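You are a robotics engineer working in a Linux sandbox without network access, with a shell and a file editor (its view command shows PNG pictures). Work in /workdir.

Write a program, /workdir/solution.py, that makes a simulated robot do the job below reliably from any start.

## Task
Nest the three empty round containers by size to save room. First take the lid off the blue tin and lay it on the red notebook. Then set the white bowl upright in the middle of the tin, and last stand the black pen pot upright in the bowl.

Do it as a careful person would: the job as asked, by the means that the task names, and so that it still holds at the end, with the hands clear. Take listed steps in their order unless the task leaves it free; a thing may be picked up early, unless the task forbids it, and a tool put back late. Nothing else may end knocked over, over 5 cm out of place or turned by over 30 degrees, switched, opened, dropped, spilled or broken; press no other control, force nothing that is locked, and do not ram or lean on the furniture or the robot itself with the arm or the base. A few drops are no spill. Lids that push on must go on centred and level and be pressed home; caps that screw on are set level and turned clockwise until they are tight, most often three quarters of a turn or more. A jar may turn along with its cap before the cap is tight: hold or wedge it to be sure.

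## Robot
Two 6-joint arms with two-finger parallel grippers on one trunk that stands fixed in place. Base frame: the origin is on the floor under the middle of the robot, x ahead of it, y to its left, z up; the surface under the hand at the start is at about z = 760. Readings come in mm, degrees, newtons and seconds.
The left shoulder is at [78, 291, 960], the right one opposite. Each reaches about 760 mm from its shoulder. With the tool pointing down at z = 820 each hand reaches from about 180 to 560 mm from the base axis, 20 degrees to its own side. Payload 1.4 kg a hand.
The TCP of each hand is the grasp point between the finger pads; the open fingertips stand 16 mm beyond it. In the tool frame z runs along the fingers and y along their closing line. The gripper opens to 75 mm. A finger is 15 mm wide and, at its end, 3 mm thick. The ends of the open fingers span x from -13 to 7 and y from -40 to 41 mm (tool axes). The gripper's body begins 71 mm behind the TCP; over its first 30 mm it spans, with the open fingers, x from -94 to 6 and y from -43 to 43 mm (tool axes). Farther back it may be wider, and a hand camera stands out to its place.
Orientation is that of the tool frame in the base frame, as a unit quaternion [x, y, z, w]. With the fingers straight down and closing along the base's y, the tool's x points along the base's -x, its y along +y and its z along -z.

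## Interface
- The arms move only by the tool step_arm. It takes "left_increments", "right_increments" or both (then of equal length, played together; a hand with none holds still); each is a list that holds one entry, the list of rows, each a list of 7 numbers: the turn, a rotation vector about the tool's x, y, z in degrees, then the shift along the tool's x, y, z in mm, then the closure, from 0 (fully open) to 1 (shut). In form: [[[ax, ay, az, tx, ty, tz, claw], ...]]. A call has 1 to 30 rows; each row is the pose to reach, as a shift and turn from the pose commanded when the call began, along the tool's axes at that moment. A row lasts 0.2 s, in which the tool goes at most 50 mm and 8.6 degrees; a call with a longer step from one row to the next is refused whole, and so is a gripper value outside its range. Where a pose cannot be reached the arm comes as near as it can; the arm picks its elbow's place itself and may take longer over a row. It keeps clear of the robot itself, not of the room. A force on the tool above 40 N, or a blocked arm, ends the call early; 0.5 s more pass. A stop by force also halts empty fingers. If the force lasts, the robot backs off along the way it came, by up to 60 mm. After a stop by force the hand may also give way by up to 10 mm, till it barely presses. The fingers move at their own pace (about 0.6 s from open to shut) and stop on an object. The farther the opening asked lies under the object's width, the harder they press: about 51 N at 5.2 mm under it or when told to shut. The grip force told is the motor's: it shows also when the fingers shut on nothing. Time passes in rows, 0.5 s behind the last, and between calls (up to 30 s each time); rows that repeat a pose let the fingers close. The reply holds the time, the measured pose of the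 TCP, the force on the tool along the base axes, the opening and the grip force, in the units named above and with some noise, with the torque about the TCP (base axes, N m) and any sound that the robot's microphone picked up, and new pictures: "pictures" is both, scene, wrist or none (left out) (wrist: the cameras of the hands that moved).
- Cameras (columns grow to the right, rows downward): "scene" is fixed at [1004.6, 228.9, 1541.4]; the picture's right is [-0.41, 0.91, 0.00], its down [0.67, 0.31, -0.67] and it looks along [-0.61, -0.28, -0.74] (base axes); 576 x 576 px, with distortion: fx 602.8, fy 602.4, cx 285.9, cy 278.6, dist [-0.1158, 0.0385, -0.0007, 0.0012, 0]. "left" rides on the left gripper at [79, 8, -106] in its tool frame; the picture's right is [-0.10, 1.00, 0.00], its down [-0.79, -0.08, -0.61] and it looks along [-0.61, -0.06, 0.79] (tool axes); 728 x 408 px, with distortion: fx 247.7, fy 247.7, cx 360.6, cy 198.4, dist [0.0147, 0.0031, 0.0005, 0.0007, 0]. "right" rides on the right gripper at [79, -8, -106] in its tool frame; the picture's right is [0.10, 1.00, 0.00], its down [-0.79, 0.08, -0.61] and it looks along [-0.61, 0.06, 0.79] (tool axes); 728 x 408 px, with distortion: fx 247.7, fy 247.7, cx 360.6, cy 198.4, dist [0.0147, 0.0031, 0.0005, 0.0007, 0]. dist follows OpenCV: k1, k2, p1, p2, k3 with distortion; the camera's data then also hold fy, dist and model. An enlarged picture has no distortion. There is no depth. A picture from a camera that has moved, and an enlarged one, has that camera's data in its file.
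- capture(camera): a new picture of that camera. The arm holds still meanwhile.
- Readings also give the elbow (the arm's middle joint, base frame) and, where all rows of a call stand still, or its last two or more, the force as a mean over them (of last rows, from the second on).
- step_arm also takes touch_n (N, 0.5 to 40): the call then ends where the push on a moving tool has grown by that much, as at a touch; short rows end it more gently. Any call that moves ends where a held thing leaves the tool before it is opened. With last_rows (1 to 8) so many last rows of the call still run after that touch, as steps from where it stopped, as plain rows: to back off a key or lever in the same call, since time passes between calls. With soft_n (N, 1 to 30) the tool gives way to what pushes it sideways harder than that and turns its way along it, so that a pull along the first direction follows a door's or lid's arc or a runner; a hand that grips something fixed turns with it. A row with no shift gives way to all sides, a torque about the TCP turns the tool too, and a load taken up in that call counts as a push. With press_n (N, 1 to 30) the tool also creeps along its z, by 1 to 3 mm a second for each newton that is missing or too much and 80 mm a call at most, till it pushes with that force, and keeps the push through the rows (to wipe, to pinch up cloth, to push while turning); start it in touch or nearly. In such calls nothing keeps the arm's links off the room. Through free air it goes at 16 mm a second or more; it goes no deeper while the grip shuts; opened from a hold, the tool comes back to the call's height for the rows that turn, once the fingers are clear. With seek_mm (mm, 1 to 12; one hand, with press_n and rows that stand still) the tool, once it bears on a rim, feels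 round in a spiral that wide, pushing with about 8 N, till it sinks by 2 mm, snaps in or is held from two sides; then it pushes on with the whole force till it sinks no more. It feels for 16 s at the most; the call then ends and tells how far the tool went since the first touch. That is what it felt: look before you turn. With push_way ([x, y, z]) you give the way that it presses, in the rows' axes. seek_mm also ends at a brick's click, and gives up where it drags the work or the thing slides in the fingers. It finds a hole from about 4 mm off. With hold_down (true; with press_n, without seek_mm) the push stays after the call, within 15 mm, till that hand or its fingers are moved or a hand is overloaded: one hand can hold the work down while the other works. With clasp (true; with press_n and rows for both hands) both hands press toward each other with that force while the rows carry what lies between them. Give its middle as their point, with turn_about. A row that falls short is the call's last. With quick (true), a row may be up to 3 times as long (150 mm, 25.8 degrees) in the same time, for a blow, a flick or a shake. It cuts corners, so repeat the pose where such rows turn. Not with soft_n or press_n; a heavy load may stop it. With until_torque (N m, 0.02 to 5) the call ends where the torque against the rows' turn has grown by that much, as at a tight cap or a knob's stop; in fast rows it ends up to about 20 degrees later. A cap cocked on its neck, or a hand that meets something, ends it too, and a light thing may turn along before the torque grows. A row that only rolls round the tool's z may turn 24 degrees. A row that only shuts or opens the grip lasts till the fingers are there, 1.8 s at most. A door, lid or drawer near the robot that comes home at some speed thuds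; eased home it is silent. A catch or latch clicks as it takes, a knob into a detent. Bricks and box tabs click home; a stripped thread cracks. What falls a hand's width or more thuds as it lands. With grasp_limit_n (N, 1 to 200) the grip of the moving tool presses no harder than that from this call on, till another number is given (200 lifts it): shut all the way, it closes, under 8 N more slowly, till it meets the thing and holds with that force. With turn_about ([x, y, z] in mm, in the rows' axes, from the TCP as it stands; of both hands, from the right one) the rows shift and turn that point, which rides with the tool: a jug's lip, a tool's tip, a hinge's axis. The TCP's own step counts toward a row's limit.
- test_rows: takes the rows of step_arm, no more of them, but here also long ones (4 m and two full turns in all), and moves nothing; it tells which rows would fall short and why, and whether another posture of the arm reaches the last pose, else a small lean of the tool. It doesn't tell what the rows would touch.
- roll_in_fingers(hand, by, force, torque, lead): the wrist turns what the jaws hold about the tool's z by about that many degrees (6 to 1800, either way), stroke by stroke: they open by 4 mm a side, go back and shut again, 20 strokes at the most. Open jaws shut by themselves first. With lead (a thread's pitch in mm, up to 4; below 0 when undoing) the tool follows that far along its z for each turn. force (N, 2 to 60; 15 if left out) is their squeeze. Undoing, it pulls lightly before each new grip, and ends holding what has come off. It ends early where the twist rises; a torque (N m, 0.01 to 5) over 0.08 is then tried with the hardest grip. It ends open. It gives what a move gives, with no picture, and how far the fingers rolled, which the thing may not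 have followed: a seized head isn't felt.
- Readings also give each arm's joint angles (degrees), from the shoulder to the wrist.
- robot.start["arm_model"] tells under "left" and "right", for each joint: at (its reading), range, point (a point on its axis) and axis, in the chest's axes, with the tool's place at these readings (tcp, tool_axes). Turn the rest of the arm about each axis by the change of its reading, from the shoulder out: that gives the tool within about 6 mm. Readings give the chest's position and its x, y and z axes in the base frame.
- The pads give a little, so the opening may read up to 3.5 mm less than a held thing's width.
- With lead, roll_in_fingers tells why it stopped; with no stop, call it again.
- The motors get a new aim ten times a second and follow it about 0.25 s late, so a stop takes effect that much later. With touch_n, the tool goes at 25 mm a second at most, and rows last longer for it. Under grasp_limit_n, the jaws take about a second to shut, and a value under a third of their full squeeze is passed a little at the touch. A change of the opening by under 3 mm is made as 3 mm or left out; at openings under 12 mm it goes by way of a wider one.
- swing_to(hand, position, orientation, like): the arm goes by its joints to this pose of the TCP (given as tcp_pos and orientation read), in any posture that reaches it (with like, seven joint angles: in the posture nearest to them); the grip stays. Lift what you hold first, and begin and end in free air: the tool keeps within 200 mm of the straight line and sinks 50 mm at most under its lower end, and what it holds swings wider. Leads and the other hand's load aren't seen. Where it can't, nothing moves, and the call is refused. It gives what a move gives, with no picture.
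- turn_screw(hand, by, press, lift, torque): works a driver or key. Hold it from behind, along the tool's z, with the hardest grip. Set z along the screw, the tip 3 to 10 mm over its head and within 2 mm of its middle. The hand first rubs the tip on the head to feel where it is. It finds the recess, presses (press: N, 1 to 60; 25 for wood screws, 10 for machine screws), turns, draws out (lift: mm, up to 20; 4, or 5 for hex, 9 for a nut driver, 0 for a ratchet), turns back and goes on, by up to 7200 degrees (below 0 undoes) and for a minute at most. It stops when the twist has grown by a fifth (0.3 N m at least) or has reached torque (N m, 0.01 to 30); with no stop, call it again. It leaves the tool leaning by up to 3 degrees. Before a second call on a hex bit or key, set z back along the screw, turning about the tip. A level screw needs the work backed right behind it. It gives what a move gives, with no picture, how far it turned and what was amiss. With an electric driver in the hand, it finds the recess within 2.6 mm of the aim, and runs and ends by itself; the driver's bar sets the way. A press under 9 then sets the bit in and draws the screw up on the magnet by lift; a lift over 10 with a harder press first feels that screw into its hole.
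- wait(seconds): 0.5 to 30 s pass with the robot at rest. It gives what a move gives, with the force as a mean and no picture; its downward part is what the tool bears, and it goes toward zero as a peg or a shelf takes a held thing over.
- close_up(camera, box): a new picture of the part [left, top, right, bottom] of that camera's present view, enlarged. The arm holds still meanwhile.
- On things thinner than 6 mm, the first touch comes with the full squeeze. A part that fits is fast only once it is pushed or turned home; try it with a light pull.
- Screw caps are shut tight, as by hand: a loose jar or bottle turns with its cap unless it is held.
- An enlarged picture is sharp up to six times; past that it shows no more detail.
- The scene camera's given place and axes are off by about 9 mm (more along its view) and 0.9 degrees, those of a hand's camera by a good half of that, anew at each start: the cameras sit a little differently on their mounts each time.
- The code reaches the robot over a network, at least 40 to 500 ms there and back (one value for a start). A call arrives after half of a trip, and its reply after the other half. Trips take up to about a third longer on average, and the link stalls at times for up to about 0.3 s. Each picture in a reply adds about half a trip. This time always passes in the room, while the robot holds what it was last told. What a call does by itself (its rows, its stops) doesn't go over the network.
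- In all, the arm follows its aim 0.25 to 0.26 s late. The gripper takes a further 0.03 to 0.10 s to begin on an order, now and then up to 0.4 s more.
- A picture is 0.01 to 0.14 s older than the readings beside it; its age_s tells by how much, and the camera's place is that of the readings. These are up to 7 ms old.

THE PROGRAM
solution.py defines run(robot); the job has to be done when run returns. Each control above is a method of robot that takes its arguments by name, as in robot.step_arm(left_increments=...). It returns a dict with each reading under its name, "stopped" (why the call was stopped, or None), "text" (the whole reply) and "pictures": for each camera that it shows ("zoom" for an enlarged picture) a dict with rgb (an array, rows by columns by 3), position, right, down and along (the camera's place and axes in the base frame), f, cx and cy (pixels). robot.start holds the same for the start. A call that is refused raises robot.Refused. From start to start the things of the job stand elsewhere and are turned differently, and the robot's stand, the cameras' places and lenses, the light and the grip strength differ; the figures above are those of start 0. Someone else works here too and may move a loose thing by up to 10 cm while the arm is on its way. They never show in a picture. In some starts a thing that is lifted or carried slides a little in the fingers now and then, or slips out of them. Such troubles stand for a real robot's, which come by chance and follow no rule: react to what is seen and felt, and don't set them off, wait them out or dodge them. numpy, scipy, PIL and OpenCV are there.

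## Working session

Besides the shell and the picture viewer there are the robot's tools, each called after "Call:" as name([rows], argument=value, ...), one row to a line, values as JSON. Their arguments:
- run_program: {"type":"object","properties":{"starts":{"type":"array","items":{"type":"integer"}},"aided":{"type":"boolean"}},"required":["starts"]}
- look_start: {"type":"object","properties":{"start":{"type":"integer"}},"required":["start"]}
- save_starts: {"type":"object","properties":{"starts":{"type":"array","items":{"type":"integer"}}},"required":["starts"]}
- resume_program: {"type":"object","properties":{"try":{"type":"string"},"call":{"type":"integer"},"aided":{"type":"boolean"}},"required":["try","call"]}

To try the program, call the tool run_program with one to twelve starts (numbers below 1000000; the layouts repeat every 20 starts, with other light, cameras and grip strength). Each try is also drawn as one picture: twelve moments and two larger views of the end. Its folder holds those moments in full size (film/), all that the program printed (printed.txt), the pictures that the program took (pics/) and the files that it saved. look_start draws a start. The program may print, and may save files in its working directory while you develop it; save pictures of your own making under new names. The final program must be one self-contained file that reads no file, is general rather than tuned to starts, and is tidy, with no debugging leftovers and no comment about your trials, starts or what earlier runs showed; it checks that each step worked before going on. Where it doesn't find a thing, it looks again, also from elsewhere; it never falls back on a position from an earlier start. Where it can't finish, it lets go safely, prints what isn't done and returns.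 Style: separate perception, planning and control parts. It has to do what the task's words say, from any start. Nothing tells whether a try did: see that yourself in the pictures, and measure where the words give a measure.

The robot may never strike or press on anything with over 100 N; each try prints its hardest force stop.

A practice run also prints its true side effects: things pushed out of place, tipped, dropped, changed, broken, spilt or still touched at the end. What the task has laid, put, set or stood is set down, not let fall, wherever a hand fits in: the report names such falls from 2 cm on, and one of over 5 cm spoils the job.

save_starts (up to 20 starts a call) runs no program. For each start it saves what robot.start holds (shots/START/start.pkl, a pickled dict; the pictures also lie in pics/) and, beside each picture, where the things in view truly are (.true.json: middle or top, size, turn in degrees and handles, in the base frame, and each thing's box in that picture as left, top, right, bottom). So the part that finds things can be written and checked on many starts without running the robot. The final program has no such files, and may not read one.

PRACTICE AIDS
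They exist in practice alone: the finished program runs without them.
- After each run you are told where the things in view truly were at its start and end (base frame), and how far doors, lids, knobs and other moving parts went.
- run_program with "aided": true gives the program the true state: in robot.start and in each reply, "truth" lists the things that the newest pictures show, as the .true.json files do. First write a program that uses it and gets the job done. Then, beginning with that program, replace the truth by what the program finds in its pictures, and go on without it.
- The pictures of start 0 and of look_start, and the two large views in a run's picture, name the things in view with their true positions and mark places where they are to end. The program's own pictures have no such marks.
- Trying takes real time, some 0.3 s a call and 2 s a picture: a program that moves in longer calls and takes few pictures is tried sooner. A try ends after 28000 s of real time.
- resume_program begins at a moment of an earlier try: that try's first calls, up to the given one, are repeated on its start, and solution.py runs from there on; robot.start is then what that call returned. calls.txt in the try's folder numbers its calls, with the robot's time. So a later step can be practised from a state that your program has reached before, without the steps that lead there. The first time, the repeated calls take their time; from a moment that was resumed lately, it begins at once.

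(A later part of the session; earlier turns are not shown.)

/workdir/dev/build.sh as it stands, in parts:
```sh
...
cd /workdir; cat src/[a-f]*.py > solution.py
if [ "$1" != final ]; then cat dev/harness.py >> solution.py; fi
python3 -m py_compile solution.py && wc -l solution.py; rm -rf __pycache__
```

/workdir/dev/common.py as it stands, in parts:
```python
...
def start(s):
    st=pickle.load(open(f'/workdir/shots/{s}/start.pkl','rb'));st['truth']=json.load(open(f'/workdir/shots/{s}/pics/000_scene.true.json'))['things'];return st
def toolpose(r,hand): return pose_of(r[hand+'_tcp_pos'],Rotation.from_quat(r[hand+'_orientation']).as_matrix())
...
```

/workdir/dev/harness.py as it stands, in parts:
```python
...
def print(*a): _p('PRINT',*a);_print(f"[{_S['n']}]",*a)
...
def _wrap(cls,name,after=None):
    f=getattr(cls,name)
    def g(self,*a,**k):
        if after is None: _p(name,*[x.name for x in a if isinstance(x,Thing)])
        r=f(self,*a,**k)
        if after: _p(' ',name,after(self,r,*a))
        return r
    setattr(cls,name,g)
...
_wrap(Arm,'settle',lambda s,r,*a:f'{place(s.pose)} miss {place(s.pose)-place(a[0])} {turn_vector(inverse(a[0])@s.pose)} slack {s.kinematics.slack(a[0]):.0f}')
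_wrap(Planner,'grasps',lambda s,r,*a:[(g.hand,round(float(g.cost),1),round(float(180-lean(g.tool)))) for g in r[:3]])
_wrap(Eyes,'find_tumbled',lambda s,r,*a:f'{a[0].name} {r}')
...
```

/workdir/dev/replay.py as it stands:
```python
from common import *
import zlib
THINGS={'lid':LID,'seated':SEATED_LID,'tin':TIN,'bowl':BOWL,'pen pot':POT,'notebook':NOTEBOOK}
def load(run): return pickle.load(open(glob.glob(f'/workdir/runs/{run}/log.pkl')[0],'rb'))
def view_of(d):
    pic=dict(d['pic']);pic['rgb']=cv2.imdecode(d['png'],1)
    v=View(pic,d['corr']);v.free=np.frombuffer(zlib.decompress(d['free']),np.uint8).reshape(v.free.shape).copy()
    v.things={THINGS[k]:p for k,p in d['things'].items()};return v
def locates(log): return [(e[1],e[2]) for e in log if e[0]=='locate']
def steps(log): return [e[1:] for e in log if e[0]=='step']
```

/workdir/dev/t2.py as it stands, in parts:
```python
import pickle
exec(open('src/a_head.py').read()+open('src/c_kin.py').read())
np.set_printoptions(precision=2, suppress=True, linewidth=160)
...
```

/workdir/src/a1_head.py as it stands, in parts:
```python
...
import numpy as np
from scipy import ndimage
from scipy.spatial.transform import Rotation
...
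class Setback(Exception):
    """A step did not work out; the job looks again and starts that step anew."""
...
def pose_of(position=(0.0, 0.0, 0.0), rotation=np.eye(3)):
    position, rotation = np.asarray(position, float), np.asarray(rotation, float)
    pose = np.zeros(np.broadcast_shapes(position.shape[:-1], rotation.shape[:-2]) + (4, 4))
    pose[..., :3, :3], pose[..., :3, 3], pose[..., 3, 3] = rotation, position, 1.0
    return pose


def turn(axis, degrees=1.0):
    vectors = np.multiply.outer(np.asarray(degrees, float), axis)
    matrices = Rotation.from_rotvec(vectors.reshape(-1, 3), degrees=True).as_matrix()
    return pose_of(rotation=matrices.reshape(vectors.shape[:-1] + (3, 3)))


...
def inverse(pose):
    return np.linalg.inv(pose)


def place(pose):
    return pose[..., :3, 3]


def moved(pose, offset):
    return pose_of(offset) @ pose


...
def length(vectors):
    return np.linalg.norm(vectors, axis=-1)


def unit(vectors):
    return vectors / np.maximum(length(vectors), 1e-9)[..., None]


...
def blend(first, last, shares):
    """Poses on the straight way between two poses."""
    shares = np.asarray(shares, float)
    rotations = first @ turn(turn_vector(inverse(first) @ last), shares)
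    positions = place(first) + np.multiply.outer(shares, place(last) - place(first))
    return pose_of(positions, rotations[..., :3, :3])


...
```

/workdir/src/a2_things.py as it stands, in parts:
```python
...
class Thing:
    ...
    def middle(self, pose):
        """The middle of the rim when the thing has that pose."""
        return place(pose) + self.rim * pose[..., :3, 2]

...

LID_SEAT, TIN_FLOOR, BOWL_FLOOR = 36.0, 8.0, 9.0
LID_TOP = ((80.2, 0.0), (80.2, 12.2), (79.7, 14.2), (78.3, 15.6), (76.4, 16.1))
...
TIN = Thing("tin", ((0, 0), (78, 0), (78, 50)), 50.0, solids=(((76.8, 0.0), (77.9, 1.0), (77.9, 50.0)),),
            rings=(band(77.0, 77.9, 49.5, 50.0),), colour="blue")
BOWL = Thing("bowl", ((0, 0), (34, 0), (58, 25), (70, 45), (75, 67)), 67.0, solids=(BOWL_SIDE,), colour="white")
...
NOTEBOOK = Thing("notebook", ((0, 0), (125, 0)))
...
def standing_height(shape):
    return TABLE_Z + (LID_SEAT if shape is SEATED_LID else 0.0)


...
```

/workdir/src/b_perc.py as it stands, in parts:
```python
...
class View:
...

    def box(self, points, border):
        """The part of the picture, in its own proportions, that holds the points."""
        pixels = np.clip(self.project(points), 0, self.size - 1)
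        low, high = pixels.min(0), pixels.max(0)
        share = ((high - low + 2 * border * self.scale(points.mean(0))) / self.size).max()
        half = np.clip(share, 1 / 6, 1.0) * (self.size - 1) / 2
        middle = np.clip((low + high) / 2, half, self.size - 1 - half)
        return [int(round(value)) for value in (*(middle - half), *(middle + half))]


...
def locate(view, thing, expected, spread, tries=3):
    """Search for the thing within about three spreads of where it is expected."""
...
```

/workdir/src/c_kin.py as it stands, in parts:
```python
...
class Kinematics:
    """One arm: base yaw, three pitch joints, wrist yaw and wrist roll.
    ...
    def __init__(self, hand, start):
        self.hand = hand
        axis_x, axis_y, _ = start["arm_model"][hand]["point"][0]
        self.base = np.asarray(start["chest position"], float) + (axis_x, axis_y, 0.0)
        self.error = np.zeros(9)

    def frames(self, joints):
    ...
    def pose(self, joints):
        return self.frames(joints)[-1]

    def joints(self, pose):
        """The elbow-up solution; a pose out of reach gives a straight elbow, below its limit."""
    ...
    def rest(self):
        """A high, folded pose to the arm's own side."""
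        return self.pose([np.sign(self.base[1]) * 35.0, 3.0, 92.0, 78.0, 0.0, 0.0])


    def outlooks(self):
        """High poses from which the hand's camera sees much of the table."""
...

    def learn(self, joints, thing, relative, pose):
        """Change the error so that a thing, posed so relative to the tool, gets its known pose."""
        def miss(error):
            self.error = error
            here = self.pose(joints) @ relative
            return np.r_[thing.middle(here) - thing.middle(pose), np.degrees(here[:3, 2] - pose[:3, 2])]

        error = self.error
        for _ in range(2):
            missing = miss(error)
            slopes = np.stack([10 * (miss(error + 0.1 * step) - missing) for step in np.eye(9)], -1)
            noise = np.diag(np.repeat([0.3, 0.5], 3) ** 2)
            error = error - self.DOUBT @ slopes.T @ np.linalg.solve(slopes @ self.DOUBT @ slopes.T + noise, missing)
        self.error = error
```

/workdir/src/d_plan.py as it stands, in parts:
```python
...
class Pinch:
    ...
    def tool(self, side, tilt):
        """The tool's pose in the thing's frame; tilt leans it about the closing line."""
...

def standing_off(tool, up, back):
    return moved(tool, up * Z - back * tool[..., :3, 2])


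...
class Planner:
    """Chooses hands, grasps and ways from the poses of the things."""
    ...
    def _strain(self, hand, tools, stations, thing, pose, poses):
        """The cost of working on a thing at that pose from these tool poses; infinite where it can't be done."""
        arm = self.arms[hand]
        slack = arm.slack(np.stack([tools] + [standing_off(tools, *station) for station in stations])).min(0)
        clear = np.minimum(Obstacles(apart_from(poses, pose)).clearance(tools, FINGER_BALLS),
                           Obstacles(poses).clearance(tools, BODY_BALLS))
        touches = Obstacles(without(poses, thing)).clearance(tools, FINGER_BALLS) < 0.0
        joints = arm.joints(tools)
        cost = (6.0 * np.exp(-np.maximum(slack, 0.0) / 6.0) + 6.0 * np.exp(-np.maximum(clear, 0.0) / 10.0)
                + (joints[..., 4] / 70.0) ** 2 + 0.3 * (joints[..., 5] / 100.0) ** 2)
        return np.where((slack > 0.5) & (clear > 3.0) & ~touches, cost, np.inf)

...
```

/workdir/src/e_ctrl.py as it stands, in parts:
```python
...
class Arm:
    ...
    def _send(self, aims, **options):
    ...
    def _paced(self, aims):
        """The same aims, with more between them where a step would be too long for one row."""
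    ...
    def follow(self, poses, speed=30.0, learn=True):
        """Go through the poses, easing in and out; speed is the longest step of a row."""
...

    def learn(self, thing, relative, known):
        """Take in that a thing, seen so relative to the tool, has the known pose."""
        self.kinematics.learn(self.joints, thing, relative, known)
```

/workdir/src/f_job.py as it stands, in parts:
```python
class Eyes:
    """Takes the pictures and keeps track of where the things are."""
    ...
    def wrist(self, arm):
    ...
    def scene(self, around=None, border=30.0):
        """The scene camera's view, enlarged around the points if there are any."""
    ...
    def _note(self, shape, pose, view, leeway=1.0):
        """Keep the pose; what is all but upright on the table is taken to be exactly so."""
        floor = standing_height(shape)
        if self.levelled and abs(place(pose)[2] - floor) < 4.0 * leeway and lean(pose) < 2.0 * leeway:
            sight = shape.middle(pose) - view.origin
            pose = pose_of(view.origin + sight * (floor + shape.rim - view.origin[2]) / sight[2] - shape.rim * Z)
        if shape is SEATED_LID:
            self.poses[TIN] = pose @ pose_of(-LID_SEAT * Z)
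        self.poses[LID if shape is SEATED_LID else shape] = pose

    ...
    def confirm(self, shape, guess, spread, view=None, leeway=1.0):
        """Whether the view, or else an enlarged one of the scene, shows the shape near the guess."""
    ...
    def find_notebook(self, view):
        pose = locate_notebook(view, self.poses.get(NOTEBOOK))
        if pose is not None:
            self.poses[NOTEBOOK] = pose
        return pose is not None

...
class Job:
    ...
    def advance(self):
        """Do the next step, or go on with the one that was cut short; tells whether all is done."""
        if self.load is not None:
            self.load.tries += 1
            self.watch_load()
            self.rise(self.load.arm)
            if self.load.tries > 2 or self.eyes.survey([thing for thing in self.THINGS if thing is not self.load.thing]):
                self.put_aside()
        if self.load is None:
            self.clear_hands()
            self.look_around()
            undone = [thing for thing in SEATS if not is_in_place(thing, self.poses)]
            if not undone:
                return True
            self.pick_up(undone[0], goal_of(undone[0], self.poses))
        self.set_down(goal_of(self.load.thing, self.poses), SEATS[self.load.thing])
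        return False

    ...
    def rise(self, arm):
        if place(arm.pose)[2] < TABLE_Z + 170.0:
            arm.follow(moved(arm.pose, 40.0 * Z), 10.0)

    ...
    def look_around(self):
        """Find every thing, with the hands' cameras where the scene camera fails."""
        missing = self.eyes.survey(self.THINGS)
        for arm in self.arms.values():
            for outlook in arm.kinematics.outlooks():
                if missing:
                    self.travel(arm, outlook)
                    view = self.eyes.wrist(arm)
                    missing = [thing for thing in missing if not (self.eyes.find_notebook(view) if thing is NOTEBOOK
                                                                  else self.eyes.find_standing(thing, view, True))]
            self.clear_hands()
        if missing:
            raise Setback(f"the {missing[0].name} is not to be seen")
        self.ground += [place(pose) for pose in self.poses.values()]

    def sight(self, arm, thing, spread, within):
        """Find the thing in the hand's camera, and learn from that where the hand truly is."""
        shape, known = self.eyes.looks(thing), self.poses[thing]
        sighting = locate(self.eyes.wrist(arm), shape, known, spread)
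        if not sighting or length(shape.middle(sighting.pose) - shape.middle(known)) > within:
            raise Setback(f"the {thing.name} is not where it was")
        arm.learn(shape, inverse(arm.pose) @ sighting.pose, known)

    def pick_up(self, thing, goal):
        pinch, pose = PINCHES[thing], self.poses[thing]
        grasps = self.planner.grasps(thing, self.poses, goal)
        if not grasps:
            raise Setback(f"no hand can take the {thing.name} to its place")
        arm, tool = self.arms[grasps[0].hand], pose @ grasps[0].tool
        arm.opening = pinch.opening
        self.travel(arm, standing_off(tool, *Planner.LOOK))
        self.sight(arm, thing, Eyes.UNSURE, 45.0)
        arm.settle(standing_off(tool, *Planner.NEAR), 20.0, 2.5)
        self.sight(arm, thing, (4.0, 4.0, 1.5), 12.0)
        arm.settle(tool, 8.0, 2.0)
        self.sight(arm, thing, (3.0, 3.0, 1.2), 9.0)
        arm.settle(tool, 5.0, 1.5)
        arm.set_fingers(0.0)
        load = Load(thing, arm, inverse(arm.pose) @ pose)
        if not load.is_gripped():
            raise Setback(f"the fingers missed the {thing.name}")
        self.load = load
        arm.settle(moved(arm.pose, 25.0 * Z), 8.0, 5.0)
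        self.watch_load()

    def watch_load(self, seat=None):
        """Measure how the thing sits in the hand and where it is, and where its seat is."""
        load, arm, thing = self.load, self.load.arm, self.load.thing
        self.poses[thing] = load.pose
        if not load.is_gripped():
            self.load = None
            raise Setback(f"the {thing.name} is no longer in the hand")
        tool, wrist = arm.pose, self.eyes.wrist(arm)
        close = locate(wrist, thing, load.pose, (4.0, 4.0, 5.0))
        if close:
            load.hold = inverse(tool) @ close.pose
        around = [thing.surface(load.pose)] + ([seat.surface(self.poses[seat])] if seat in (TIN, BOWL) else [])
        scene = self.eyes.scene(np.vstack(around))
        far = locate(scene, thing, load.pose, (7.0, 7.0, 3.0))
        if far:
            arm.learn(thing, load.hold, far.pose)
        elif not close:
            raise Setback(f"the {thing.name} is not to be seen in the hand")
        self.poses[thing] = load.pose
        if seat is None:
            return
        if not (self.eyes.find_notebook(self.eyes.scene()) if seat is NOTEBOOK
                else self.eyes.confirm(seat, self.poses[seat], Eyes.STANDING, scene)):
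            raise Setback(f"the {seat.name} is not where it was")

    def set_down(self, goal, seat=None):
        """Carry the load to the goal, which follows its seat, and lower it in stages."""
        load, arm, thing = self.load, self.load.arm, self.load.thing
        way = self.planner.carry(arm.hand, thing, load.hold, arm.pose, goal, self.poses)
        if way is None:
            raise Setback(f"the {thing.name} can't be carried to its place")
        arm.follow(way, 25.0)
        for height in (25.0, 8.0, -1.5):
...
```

View /tmp/a.png

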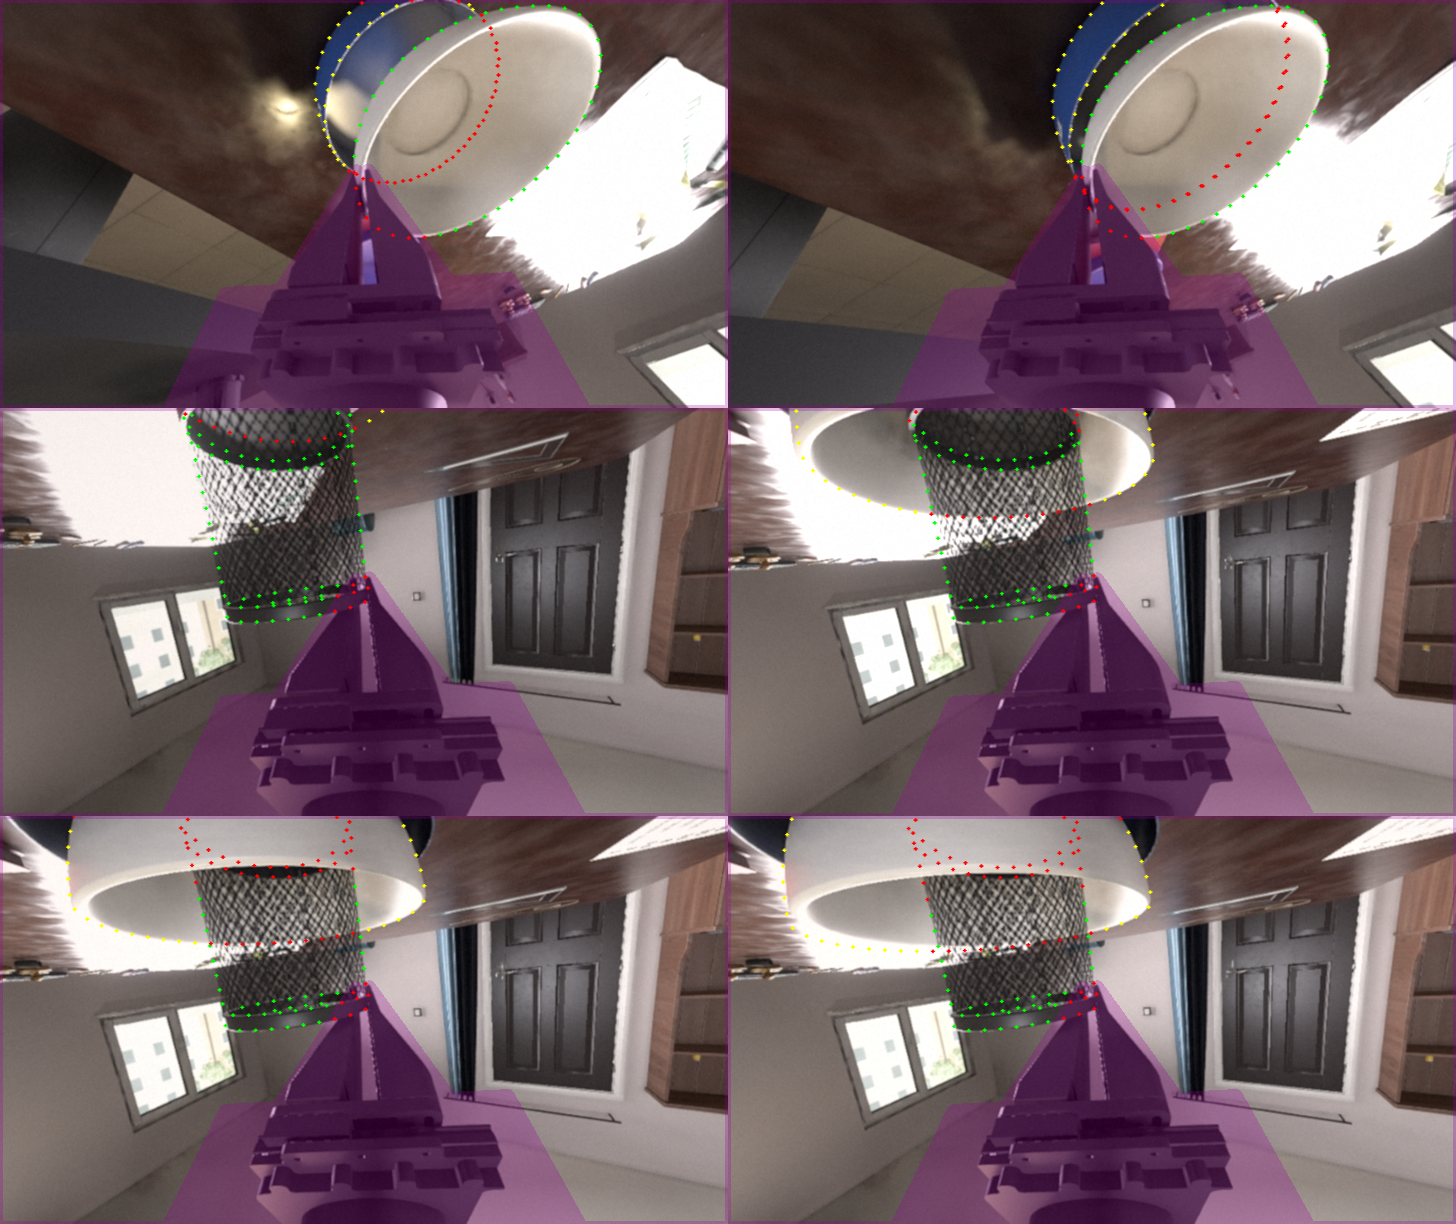

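```bash
cd /workdir && cat > dev/t11.py <<'EOF'
from replay import *
run=sys.argv[1];hand=sys.argv[2];s=int(run.split('start')[1])%20
log=load(run);st=start(s)
k=Kinematics(hand,st);aim=toolpose(st,hand);prev=k.joints(aim)
np.set_printoptions(precision=2)
for n,kw,rep in steps(log):
    if hand+'_increments' not in kw: continue
    r=np.array(kw[hand+'_increments'][0][-1]);aim=aim@pose_of(r[3:6])@turn(r[:3])
    q=k.joints(toolpose(rep,hand));a=k.joints(aim)
    print(n,'q',q.round(0),'aim-q',a-q,'moved',(q-prev).round(1),'w',rep[hand+'_gripper_width'],'F',np.array(rep[hand+'_force']));prev=q
EOF
cd dev && python3 t11.py 007_start1 left | cut -c1-200
```

```text
1 q [35.  2. 92. 78.  0.  0.] aim-q [ 0.2   0.07 -0.3  -0.33 -0.42  0.12] moved [59.  -1.2 -4.3 -2.4 -0.3 24. ] w 75.0 F [-1.  -2.9 -2.1]
46 q [-27.  -4. 118.  49.   5.  43.] aim-q [-0.1  -0.38  0.43 -0.41  0.18  0.27] moved [-61.8  -6.9  26.3 -29.    5.3  42.6] w 45.0 F [ 2.7 -1.   1. ]
48 q [-25.   6. 127.  31.   4.  44.] aim-q [ 0.26  0.47  0.33 -0.44 -0.19  0.23] moved [  1.6  10.2   9.3 -18.3  -1.2   1.4] w 45.0 F [ 0.2 -1.1  1.7]
50 q [-25.  12. 131.  21.   4.  45.] aim-q [-0.14  0.47  0.53 -0.63  0.62  0.08] moved [ 0.5  5.8  3.5 -9.4  0.2  0.4] w 45.0 F [-0.3  0.   1.7]
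51 q [-25.  12. 131.  21.   5.  44.] aim-q [-0.48  0.26  0.73 -0.65  0.68 -0.29] moved [-0.4  0.2 -0.  -0.2  0.1 -0.2] w 45.0 F [0.2 0.3 2.1]
53 q [-26.  12. 131.  21.   5.  44.] aim-q [-0.25  0.3   0.34 -0.29  0.52 -0.21] moved [-0.7  0.   0.4 -0.2  0.4 -0.3] w 45.0 F [-0.2  2.1  0.1]
54 q [-26.  12. 131.  21.   5.  44.] aim-q [ 0.09  0.32 -0.39  0.09 -0.01  0.18] moved [ 0.2  0.  -0.5  0.4 -0.1  0.5] w 45.0 F [-1.8 -0.5 -0.4]
55 q [-26.  12. 131.  21.   5.  45.] aim-q [ 0.03  0.21 -0.25  0.22 -0.16 -0.17] moved [ 0.1  0.1 -0.1 -0.1  0.1  0.3] w 3.9 F [-2.2  0.3 -0.1]
56 q [-26.   9. 128.  29.   4.  45.] aim-q [ 0.08 -1.77 -0.71 -1.53  1.03  0.16] moved [ 0.  -2.4 -2.4  7.8 -1.   0. ] w 3.9 F [ 0.  -0.3 -5.8]
57 q [-25.   8. 128.  27.   4.  44.] aim-q [ 0.   -1.5  -1.05 -2.14  2.24  0.61] moved [ 0.  -1.3  0.  -1.7  0.3 -0.5] w 3.9 F [-0.1 -0.5 -5.5]
60 q [-45.  50.  53.  61.  -2.  68.] aim-q [-0.32 -0.83 -0.79 -2.49  0.86  1.06] moved [-19.9  41.8 -75.4  34.   -6.5  23.9] w 3.9 F [-5.   6.7 -5.3]
63 q [-46.  50.  55.  59.  -3.  68.] aim-q [-0.33 -2.04 -0.77 -2.44  0.87 -0.08] moved [-0.6 -0.4  2.2 -2.6 -1.  -0.4] w 3.9 F [ 2.4 -2.3 -3.2]
64 q [-46.  49.  54.  60.  -3.  67.] aim-q [-0.23 -2.17 -1.5  -2.02  0.8   0.29] moved [-0.1 -0.  -1.   0.9  0.1 -0.9] w 3.9 F [-1.1  1.2 -5.5]
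65 q [-46.  50.  61.  52.  -3.  67.] aim-q [-0.11 -0.58 -0.28 -3.09  1.07  0.4 ] moved [-0.   0.2  6.8 -7.7 -0.2  0. ] w 3.9 F [ 1.7  0.3 -1.2]
66 q [-46.  50.  61.  51.  -3.  67.] aim-q [-0.07 -0.47 -0.56 -2.76  1.53  0.5 ] moved [ 0.1  0.4  0.6 -0.8  0.4 -0.1] w 3.9 F [-1.4  1.7 -1. ]
69 q [-46.  51.  64.  47.  -3.  67.] aim-q [ 0.07 -0.56 -0.97 -2.26  0.72  0.49] moved [ 0.   0.8  3.  -3.8 -0.1 -0.1] w 3.9 F [ 0.3 -1.  -1.8]
70 q [-46.  51.  63.  49.  -3.  67.] aim-q [ 0.07 -1.17 -0.87 -2.65  0.8   0.58] moved [ 0.1  0.1 -1.4  1.5 -0.2  0.1] w 3.9 F [-4.7  4.2 -3.5]
71 q [-46.  51.  65.  47.  -3.  67.] aim-q [-0.01 -1.87 -0.61 -2.65  1.01  0.49] moved [-0.1 -0.2  1.6 -1.7  0.1 -0.1] w 3.9 F [ 2.3 -2.5 -4.5]
72 q [-46.  51.  64.  48.  -3.  67.] aim-q [-0.06 -2.07 -1.07 -2.51  1.04  0.51] moved [ 0.1  0.1 -1.1  1.2 -0.1  0.1] w 3.9 F [-2.   1.3 -5.7]
75 q [-46.  51.  65.  46.  -3.  67.] aim-q [ 0.08 -0.58 -0.59 -2.71  1.15  0.68] moved [-0.1 -0.1  1.9 -2.5  0.1  0. ] w 3.9 F [-0.2  1.  -2.7]
78 q [-46.  51.  65.  44.  -2.  67.] aim-q [ 0.15 -0.6  -0.55 -1.05  0.39  0.7 ] moved [-0.1  0.  -0.  -1.7  0.8 -0. ] w 22.0 F [-0.8  0.3 -1.6]
79 q [-46.  48.  59.  49.  -2.  67.] aim-q [-0.08 -0.93 -0.38  0.17  0.61  0.23] moved [ 0.1 -2.9 -6.6  5.1  0.6  0.4] w 21.9 F [-0.8  1.7 -1.5]
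80 q [-6. 25. 76. 63.  0. 34.] aim-q [ 0.23 -0.48 -0.01  0.49 -0.05 -0.36] moved [ 40.3 -23.   17.1  14.    1.9 -33.4] w 21.9 F [ 4.7 -0.4  1.5]
81 q [35.  3. 92. 78. -0.  0.] aim-q [ 0.24 -0.76  0.48  0.24 -0.02 -0.37] moved [ 40.6 -21.7  15.6  14.9  -0.1 -33.9] w 21.9 F [3.9 2.4 1.3]
87 q [ 4. 25. 82. 37.  3. -2.] aim-q [-0.13  0.09  0.2  -1.05  0.11 -0.06] moved [-31.3  21.9  -9.5 -41.4   3.5  -2.4] w 39.9 F [-4.9  1.  -2.2]
88 q [-24.  43.  75.  -1.   7.  -4.] aim-q [-0.1   0.82 -0.24 -0.41 -0.04 -0.09] moved [-27.4  18.   -6.8 -37.9   3.4  -1.5] w 39.9 F [-1.9  1.8  0.8]
90 q [-23.  67.  44.   7.   6.  -3.] aim-q [ 0.26  1.1  -0.97  0.51 -0.5   0.83] moved [  0.8  23.4 -31.1   8.5  -0.7   0.8] w 39.9 F [-7.1  1.7  1. ]
92 q [-23.  71.  44.   4.   7.  -2.] aim-q [ 0.19  0.44  0.45 -1.15 -0.06  0.38] moved [ 0.3  4.5 -0.4 -3.5  0.4  0.8] w 39.9 F [-7.8  3.3  1.1]
93 q [-23.  71.  45.   2.   6.  -3.] aim-q [ 0.04 -0.74 -0.06 -0.04 -0.31 -0.3 ] moved [-0.  -0.5  1.7 -2.1 -0.5 -0.4] w 39.9 F [ 6.8 -3.7  0. ]
94 q [-23.  71.  44.   3.   6.  -3.] aim-q [-0.02 -1.01 -0.59  0.33  0.18 -0.15] moved [-0.1  0.1 -1.2  1.4  0.3 -0.2] w 39.9 F [ 0.5  0.3 -2.4]
96 q [-23.  71.  43.   4.   6.  -3.] aim-q [-0.15 -0.68 -0.61  0.22 -0.19 -0.03] moved [-0.   0.2 -0.8  0.7 -0.3  0. ] w 39.9 F [-1.4  0.8 -0.9]
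97 q [-23.  70.  43.   3.   6.  -3.] aim-q [-0.2  -0.7  -0.67  0.29  0.34 -0.12] moved [-0.  -0.6  0.  -0.4 -0.1  0.1] w 39.9 F [ 3.9 -1.5 -1.3]
98 q [-23.  71.  43.   4.   7.  -3.] aim-q [-0.12  0.63 -0.66  0.49  0.13 -0.22] moved [-0.1  0.1 -0.1  0.4  0.5 -0.1] w 39.9 F [-3.8  1.8 -0.2]
99 q [-23.  71.  43.   4.   6.  -3.] aim-q [ 0.02  0.85 -0.53  0.21 -0.33 -0.12] moved [ 0.   0.1 -0.1  0.  -0.6 -0. ] w 39.9 F [-4.1  2.   0.9]
100 q [-23.  71.  43.   4.   6.  -3.] aim-q [ 0.03  0.73  0.01 -0.39  0.1  -0.02] moved [ 0.1  0.3 -0.2  0.2  0.4  0.1] w 39.9 F [-6.1  2.5  1.9]
101 q [-23.  71.  43.   4.   6.  -3.] aim-q [ 0.04  0.78 -0.   -0.11  0.13 -0.19] moved [-0.  -0.   0.  -0.3 -0.   0.2] w 5.1 F [-2.4  1.6  0.7]
102 q [-23.  70.  41.   9.   6.  -3.] aim-q [-0.1  -1.55 -0.65 -1.01  0.2  -0.07] moved [ 0.1 -0.4 -2.1  5.2 -0.1  0. ] w 5.1 F [-5.1  1.6 -3.2]
103 q [-23.  70.  40.   8.   7.  -3.] aim-q [-0.11 -2.19 -0.03 -2.02 -0.05 -0.3 ] moved [-0.3 -0.6 -1.  -0.7  0.4  0.1] w 5.1 F [ 4.  -1.4 -2.8]
106 q [-40.  34.  84.   2.  15.  -7.] aim-q [-0.29 -1.38  0.18 -1.92  0.41 -0.23] moved [-17.6 -35.5  44.3  -6.8   8.5  -4.2] w 5.0 F [ 0.1  0.2 -1.5]
109 q [-40.  39.  91. -10.  15.  -6.] aim-q [-0.15  0.27  0.07 -1.95  0.3   0.14] moved [ -0.    4.7   6.2 -11.2   0.2   0.5] w 5.0 F [-0.9  1.4  0.2]
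110 q [-40.  39.  91. -10.  15.  -7.] aim-q [-0.07  0.51 -0.61 -1.42  0.03 -0.42] moved [ 0.1  0.4  0.2 -0.6 -0.2 -0.3] w 5.0 F [-2.2  1.1  0.7]
111 q [-40.  40.  90.  -9.  15.  -7.] aim-q [-0.09  0.38 -0.93 -1.01  0.3  -0.29] moved [-0.   0.4 -0.5  0.8 -0.   0. ] w 5.0 F [-4.4  3.9 -0.6]
114 q [-40.  41.  91. -12.  15.  -7.] aim-q [ 0.17  0.33  0.27 -1.88 -0.47  0.21] moved [ 0.3  1.6  0.8 -2.6 -0.1 -0. ] w 5.0 F [-0.3  0.5  1.4]
117 q [-40.  41.  91. -12.  15.  -6.] aim-q [ 0.15  0.3  -0.49 -1.28 -0.48  0.41] moved [ 0.4  0.1  0.  -0.  -0.3  0.2] w 5.0 F [-1.8  1.3 -0.5]
118 q [-40.  42.  91. -13.  14.  -6.] aim-q [ 0.04  0.91  0.15 -1.93  0.28  0.21] moved [ 0.   0.3  0.2 -0.9 -0.6  0.2] w 5.0 F [-2.   1.1  3. ]
121 q [-40.  42.  91. -13.  14.  -6.] aim-q [ 0.16  0.86  0.21 -1.94  0.17  0.27] moved [-0.1  0.1 -0.1  0.   0.1 -0.1] w 26.0 F [0.4 0.2 0.9]
122 q [-40.  38.  88.  -8.  14.  -6.] aim-q [-0.05 -0.79 -0.86  0.68  0.14  0.08] moved [ 0.1 -3.9 -3.2  5.5 -0.5  0.3] w 26.0 F [-0.4  0.1 -2.9]
123 q [-6. 22. 90. 32.  8. -3.] aim-q [ 0.1  -0.44 -0.06  0.17 -0.27  0.06] moved [ 33.8 -16.2   1.8  39.3  -6.    2.7] w 26.0 F [ 2.3 -0.7 -0.5]
124 q [35.  3. 92. 78. -0. -0.] aim-q [ 0.08 -0.19 -0.15  0.44 -0.22  0.17] moved [ 40.9 -19.    2.1  46.   -7.9   3.1] w 26.0 F [ 0.6 -0.9 -0.2]
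```

```bash
cd /workdir && python3 - <<'EOF'
import re
def sub(path, old, new, count=1):
    s=open(path).read(); assert old in s, (path, old); open(path,'w').write(s.replace(old,new,count))
sub('src/a2_things.py','LID_SEAT, TIN_FLOOR, BOWL_FLOOR = 36.0, 8.0, 9.0','LID_SEAT, TIN_FLOOR, BOWL_FLOOR = 36.0, 7.0, 14.0')
# Kalman
s=open('src/c_kin.py').read()
i=s.index('    def learn(')
s=s[:i]+'''    def learn(self, joints, thing, relative, pose, noise):
        """Kalman update by a thing that has the known pose and is posed so relative to the tool."""
        def miss(error):
            self.error = error
            here = self.pose(joints) @ relative
            return np.r_[thing.middle(here) - thing.middle(pose), np.degrees(here[:3, 2] - pose[:3, 2])]

        error, doubt = self.error, self.doubt + 0.01 * self.DOUBT
        missing = miss(error)
        slopes = np.stack([10 * (miss(error + 0.1 * step) - missing) for step in np.eye(9)], -1)
        gain = doubt @ slopes.T @ inverse(slopes @ doubt @ slopes.T + noise)
        self.error, self.doubt = error - gain @ missing, doubt - gain @ slopes @ doubt

'''
s=s.replace("        self.error = np.zeros(9)\n","        self.error, self.doubt = np.zeros(9), self.DOUBT\n").replace("0.0, 0.0])\n\n\n    def outlooks","0.0, 0.0])\n\n    def outlooks")
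open('src/c_kin.py','w').write(s)
sub('src/e_ctrl.py','''

    def learn(self, thing, relative, known):
        """Take in that a thing, seen so relative to the tool, has the known pose."""
        self.kinematics.learn(self.joints, thing, relative, known)
''','''
    def unload(self):
        """Let the load sink onto what is under it, so that nothing springs when the fingers open."""
        self.sag, self.way = np.zeros(6), np.zeros(6)
        for _ in range(4):
            before = self.reading
            self._send(self._paced(blend(self.aim, before, [0.3, 0.7, 1.0, 1.0])))
            if length(place(self.reading) - place(before)) < 1.5:
                break

    def learn(self, thing, relative, known, noise, afresh=False):
        """Take in that a thing, seen so relative to the tool, has the known pose."""
        if afresh:
            self.kinematics.doubt = Kinematics.DOUBT
        self.kinematics.learn(self.joints, thing, relative, known, noise)
''')
sub('src/b_perc.py','''    def box(self, points, border):''','''    def noise(self, point):
        """The covariance of a fitted position and axis there: range is the least sure."""
        sight = point - self.origin
        return linalg.block_diag(0.6 ** 2 * np.eye(3) + 0.007 ** 2 * np.outer(sight, sight), 0.7 ** 2 * np.eye(3))

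    def box(self, points, border):''')
sub('src/a1_head.py','from scipy import ndimage','from scipy import linalg, ndimage')
sub('src/d_plan.py','''def standing_off(tool, up, back):
    return moved(tool, up * Z - back * tool[..., :3, 2])''','''def standing_off(tool, up, back, axis=Z):
    """The tool drawn off a thing with that axis: up between the finger pads, and back."""
    closing = tool[..., :3, 1]
    return moved(tool, up * unit(axis - (closing @ axis)[..., None] * closing) - back * tool[..., :3, 2])''')
sub('src/d_plan.py','[standing_off(tools, *station) for station in stations]','[standing_off(tools, *station, pose[:3, 2]) for station in stations]')
sub('src/f_job.py','''        floor = standing_height(shape)
''','''        in_tin = shape is BOWL and TIN in self.poses and length((place(pose) - place(self.poses[TIN]))[:2]) < 30.0
        floor = standing_height(shape) + in_tin * TIN_FLOOR
''')
sub('src/f_job.py','abs(place(pose)[2] - floor) < 4.0 * leeway','abs(place(pose)[2] - floor) < 5.0 * leeway')
sub('src/f_job.py','''            arm.follow(moved(arm.pose, 40.0 * Z), 10.0)''','''            arm.follow(moved(arm.pose, 40.0 * Z) if self.load else standing_off(arm.pose, 40.0, 0.0), 10.0)''')
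sub('src/f_job.py','''        sighting = locate(self.eyes.wrist(arm), shape, known, spread)
''','''        view = self.eyes.wrist(arm)
        sighting = locate(view, shape, known, spread)
''')
sub('src/f_job.py','''arm.learn(shape, inverse(arm.pose) @ sighting.pose, known)''','''arm.learn(shape, inverse(arm.pose) @ sighting.pose, known, view.noise(place(known)), afresh=True)''')
sub('src/f_job.py','standing_off(tool, *Planner.LOOK))','standing_off(tool, *Planner.LOOK, pose[:3, 2]))')
sub('src/f_job.py','standing_off(tool, *Planner.NEAR), 20.0','standing_off(tool, *Planner.NEAR, pose[:3, 2]), 20.0')
sub('src/f_job.py','''            arm.learn(thing, load.hold, far.pose)''','''            arm.learn(thing, load.hold, far.pose, scene.noise(place(far.pose)))''')
sub('src/f_job.py','''        if not (self.eyes.find_notebook(self.eyes.scene()) if seat is NOTEBOOK
                else self.eyes.confirm(seat, self.poses[seat], Eyes.STANDING, scene)):
            raise Setback(f"the {seat.name} is not where it was")
''','''        if not (self.eyes.find_notebook(self.eyes.scene()) if seat is NOTEBOOK
                else self.eyes.confirm(seat, self.poses[seat], Eyes.STANDING, scene)):
            raise Setback(f"the {seat.name} is not where it was")
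        if seat is not NOTEBOOK:
            known = self.poses[seat]
            wrist.things = {**self.poses, thing: tool @ load.hold}
            below = locate(wrist, seat, tool @ inverse(arm.pose) @ known, (3.0, 3.0, 1.0))
            if below:
                arm.learn(seat, inverse(tool) @ below.pose, known, 6.0 * wrist.noise(place(known)))
                self.poses[thing] = load.pose
''')
sub('src/f_job.py','''        self.watch_load()
        if length(place(load.pose) - place(goal))''','''        arm.unload()
        self.watch_load()
        if length(place(load.pose) - place(goal))''')
s=open('dev/harness.py').read()
s=s.replace("_wrap(Planner,'grasps'","_wrap(Arm,'unload',lambda s,r,*a:f'{place(s.pose)}')\n_wrap(Planner,'grasps'")
open('dev/harness.py','w').write(s)
EOF
dev/build.sh
```

```text
1399 solution.py
```

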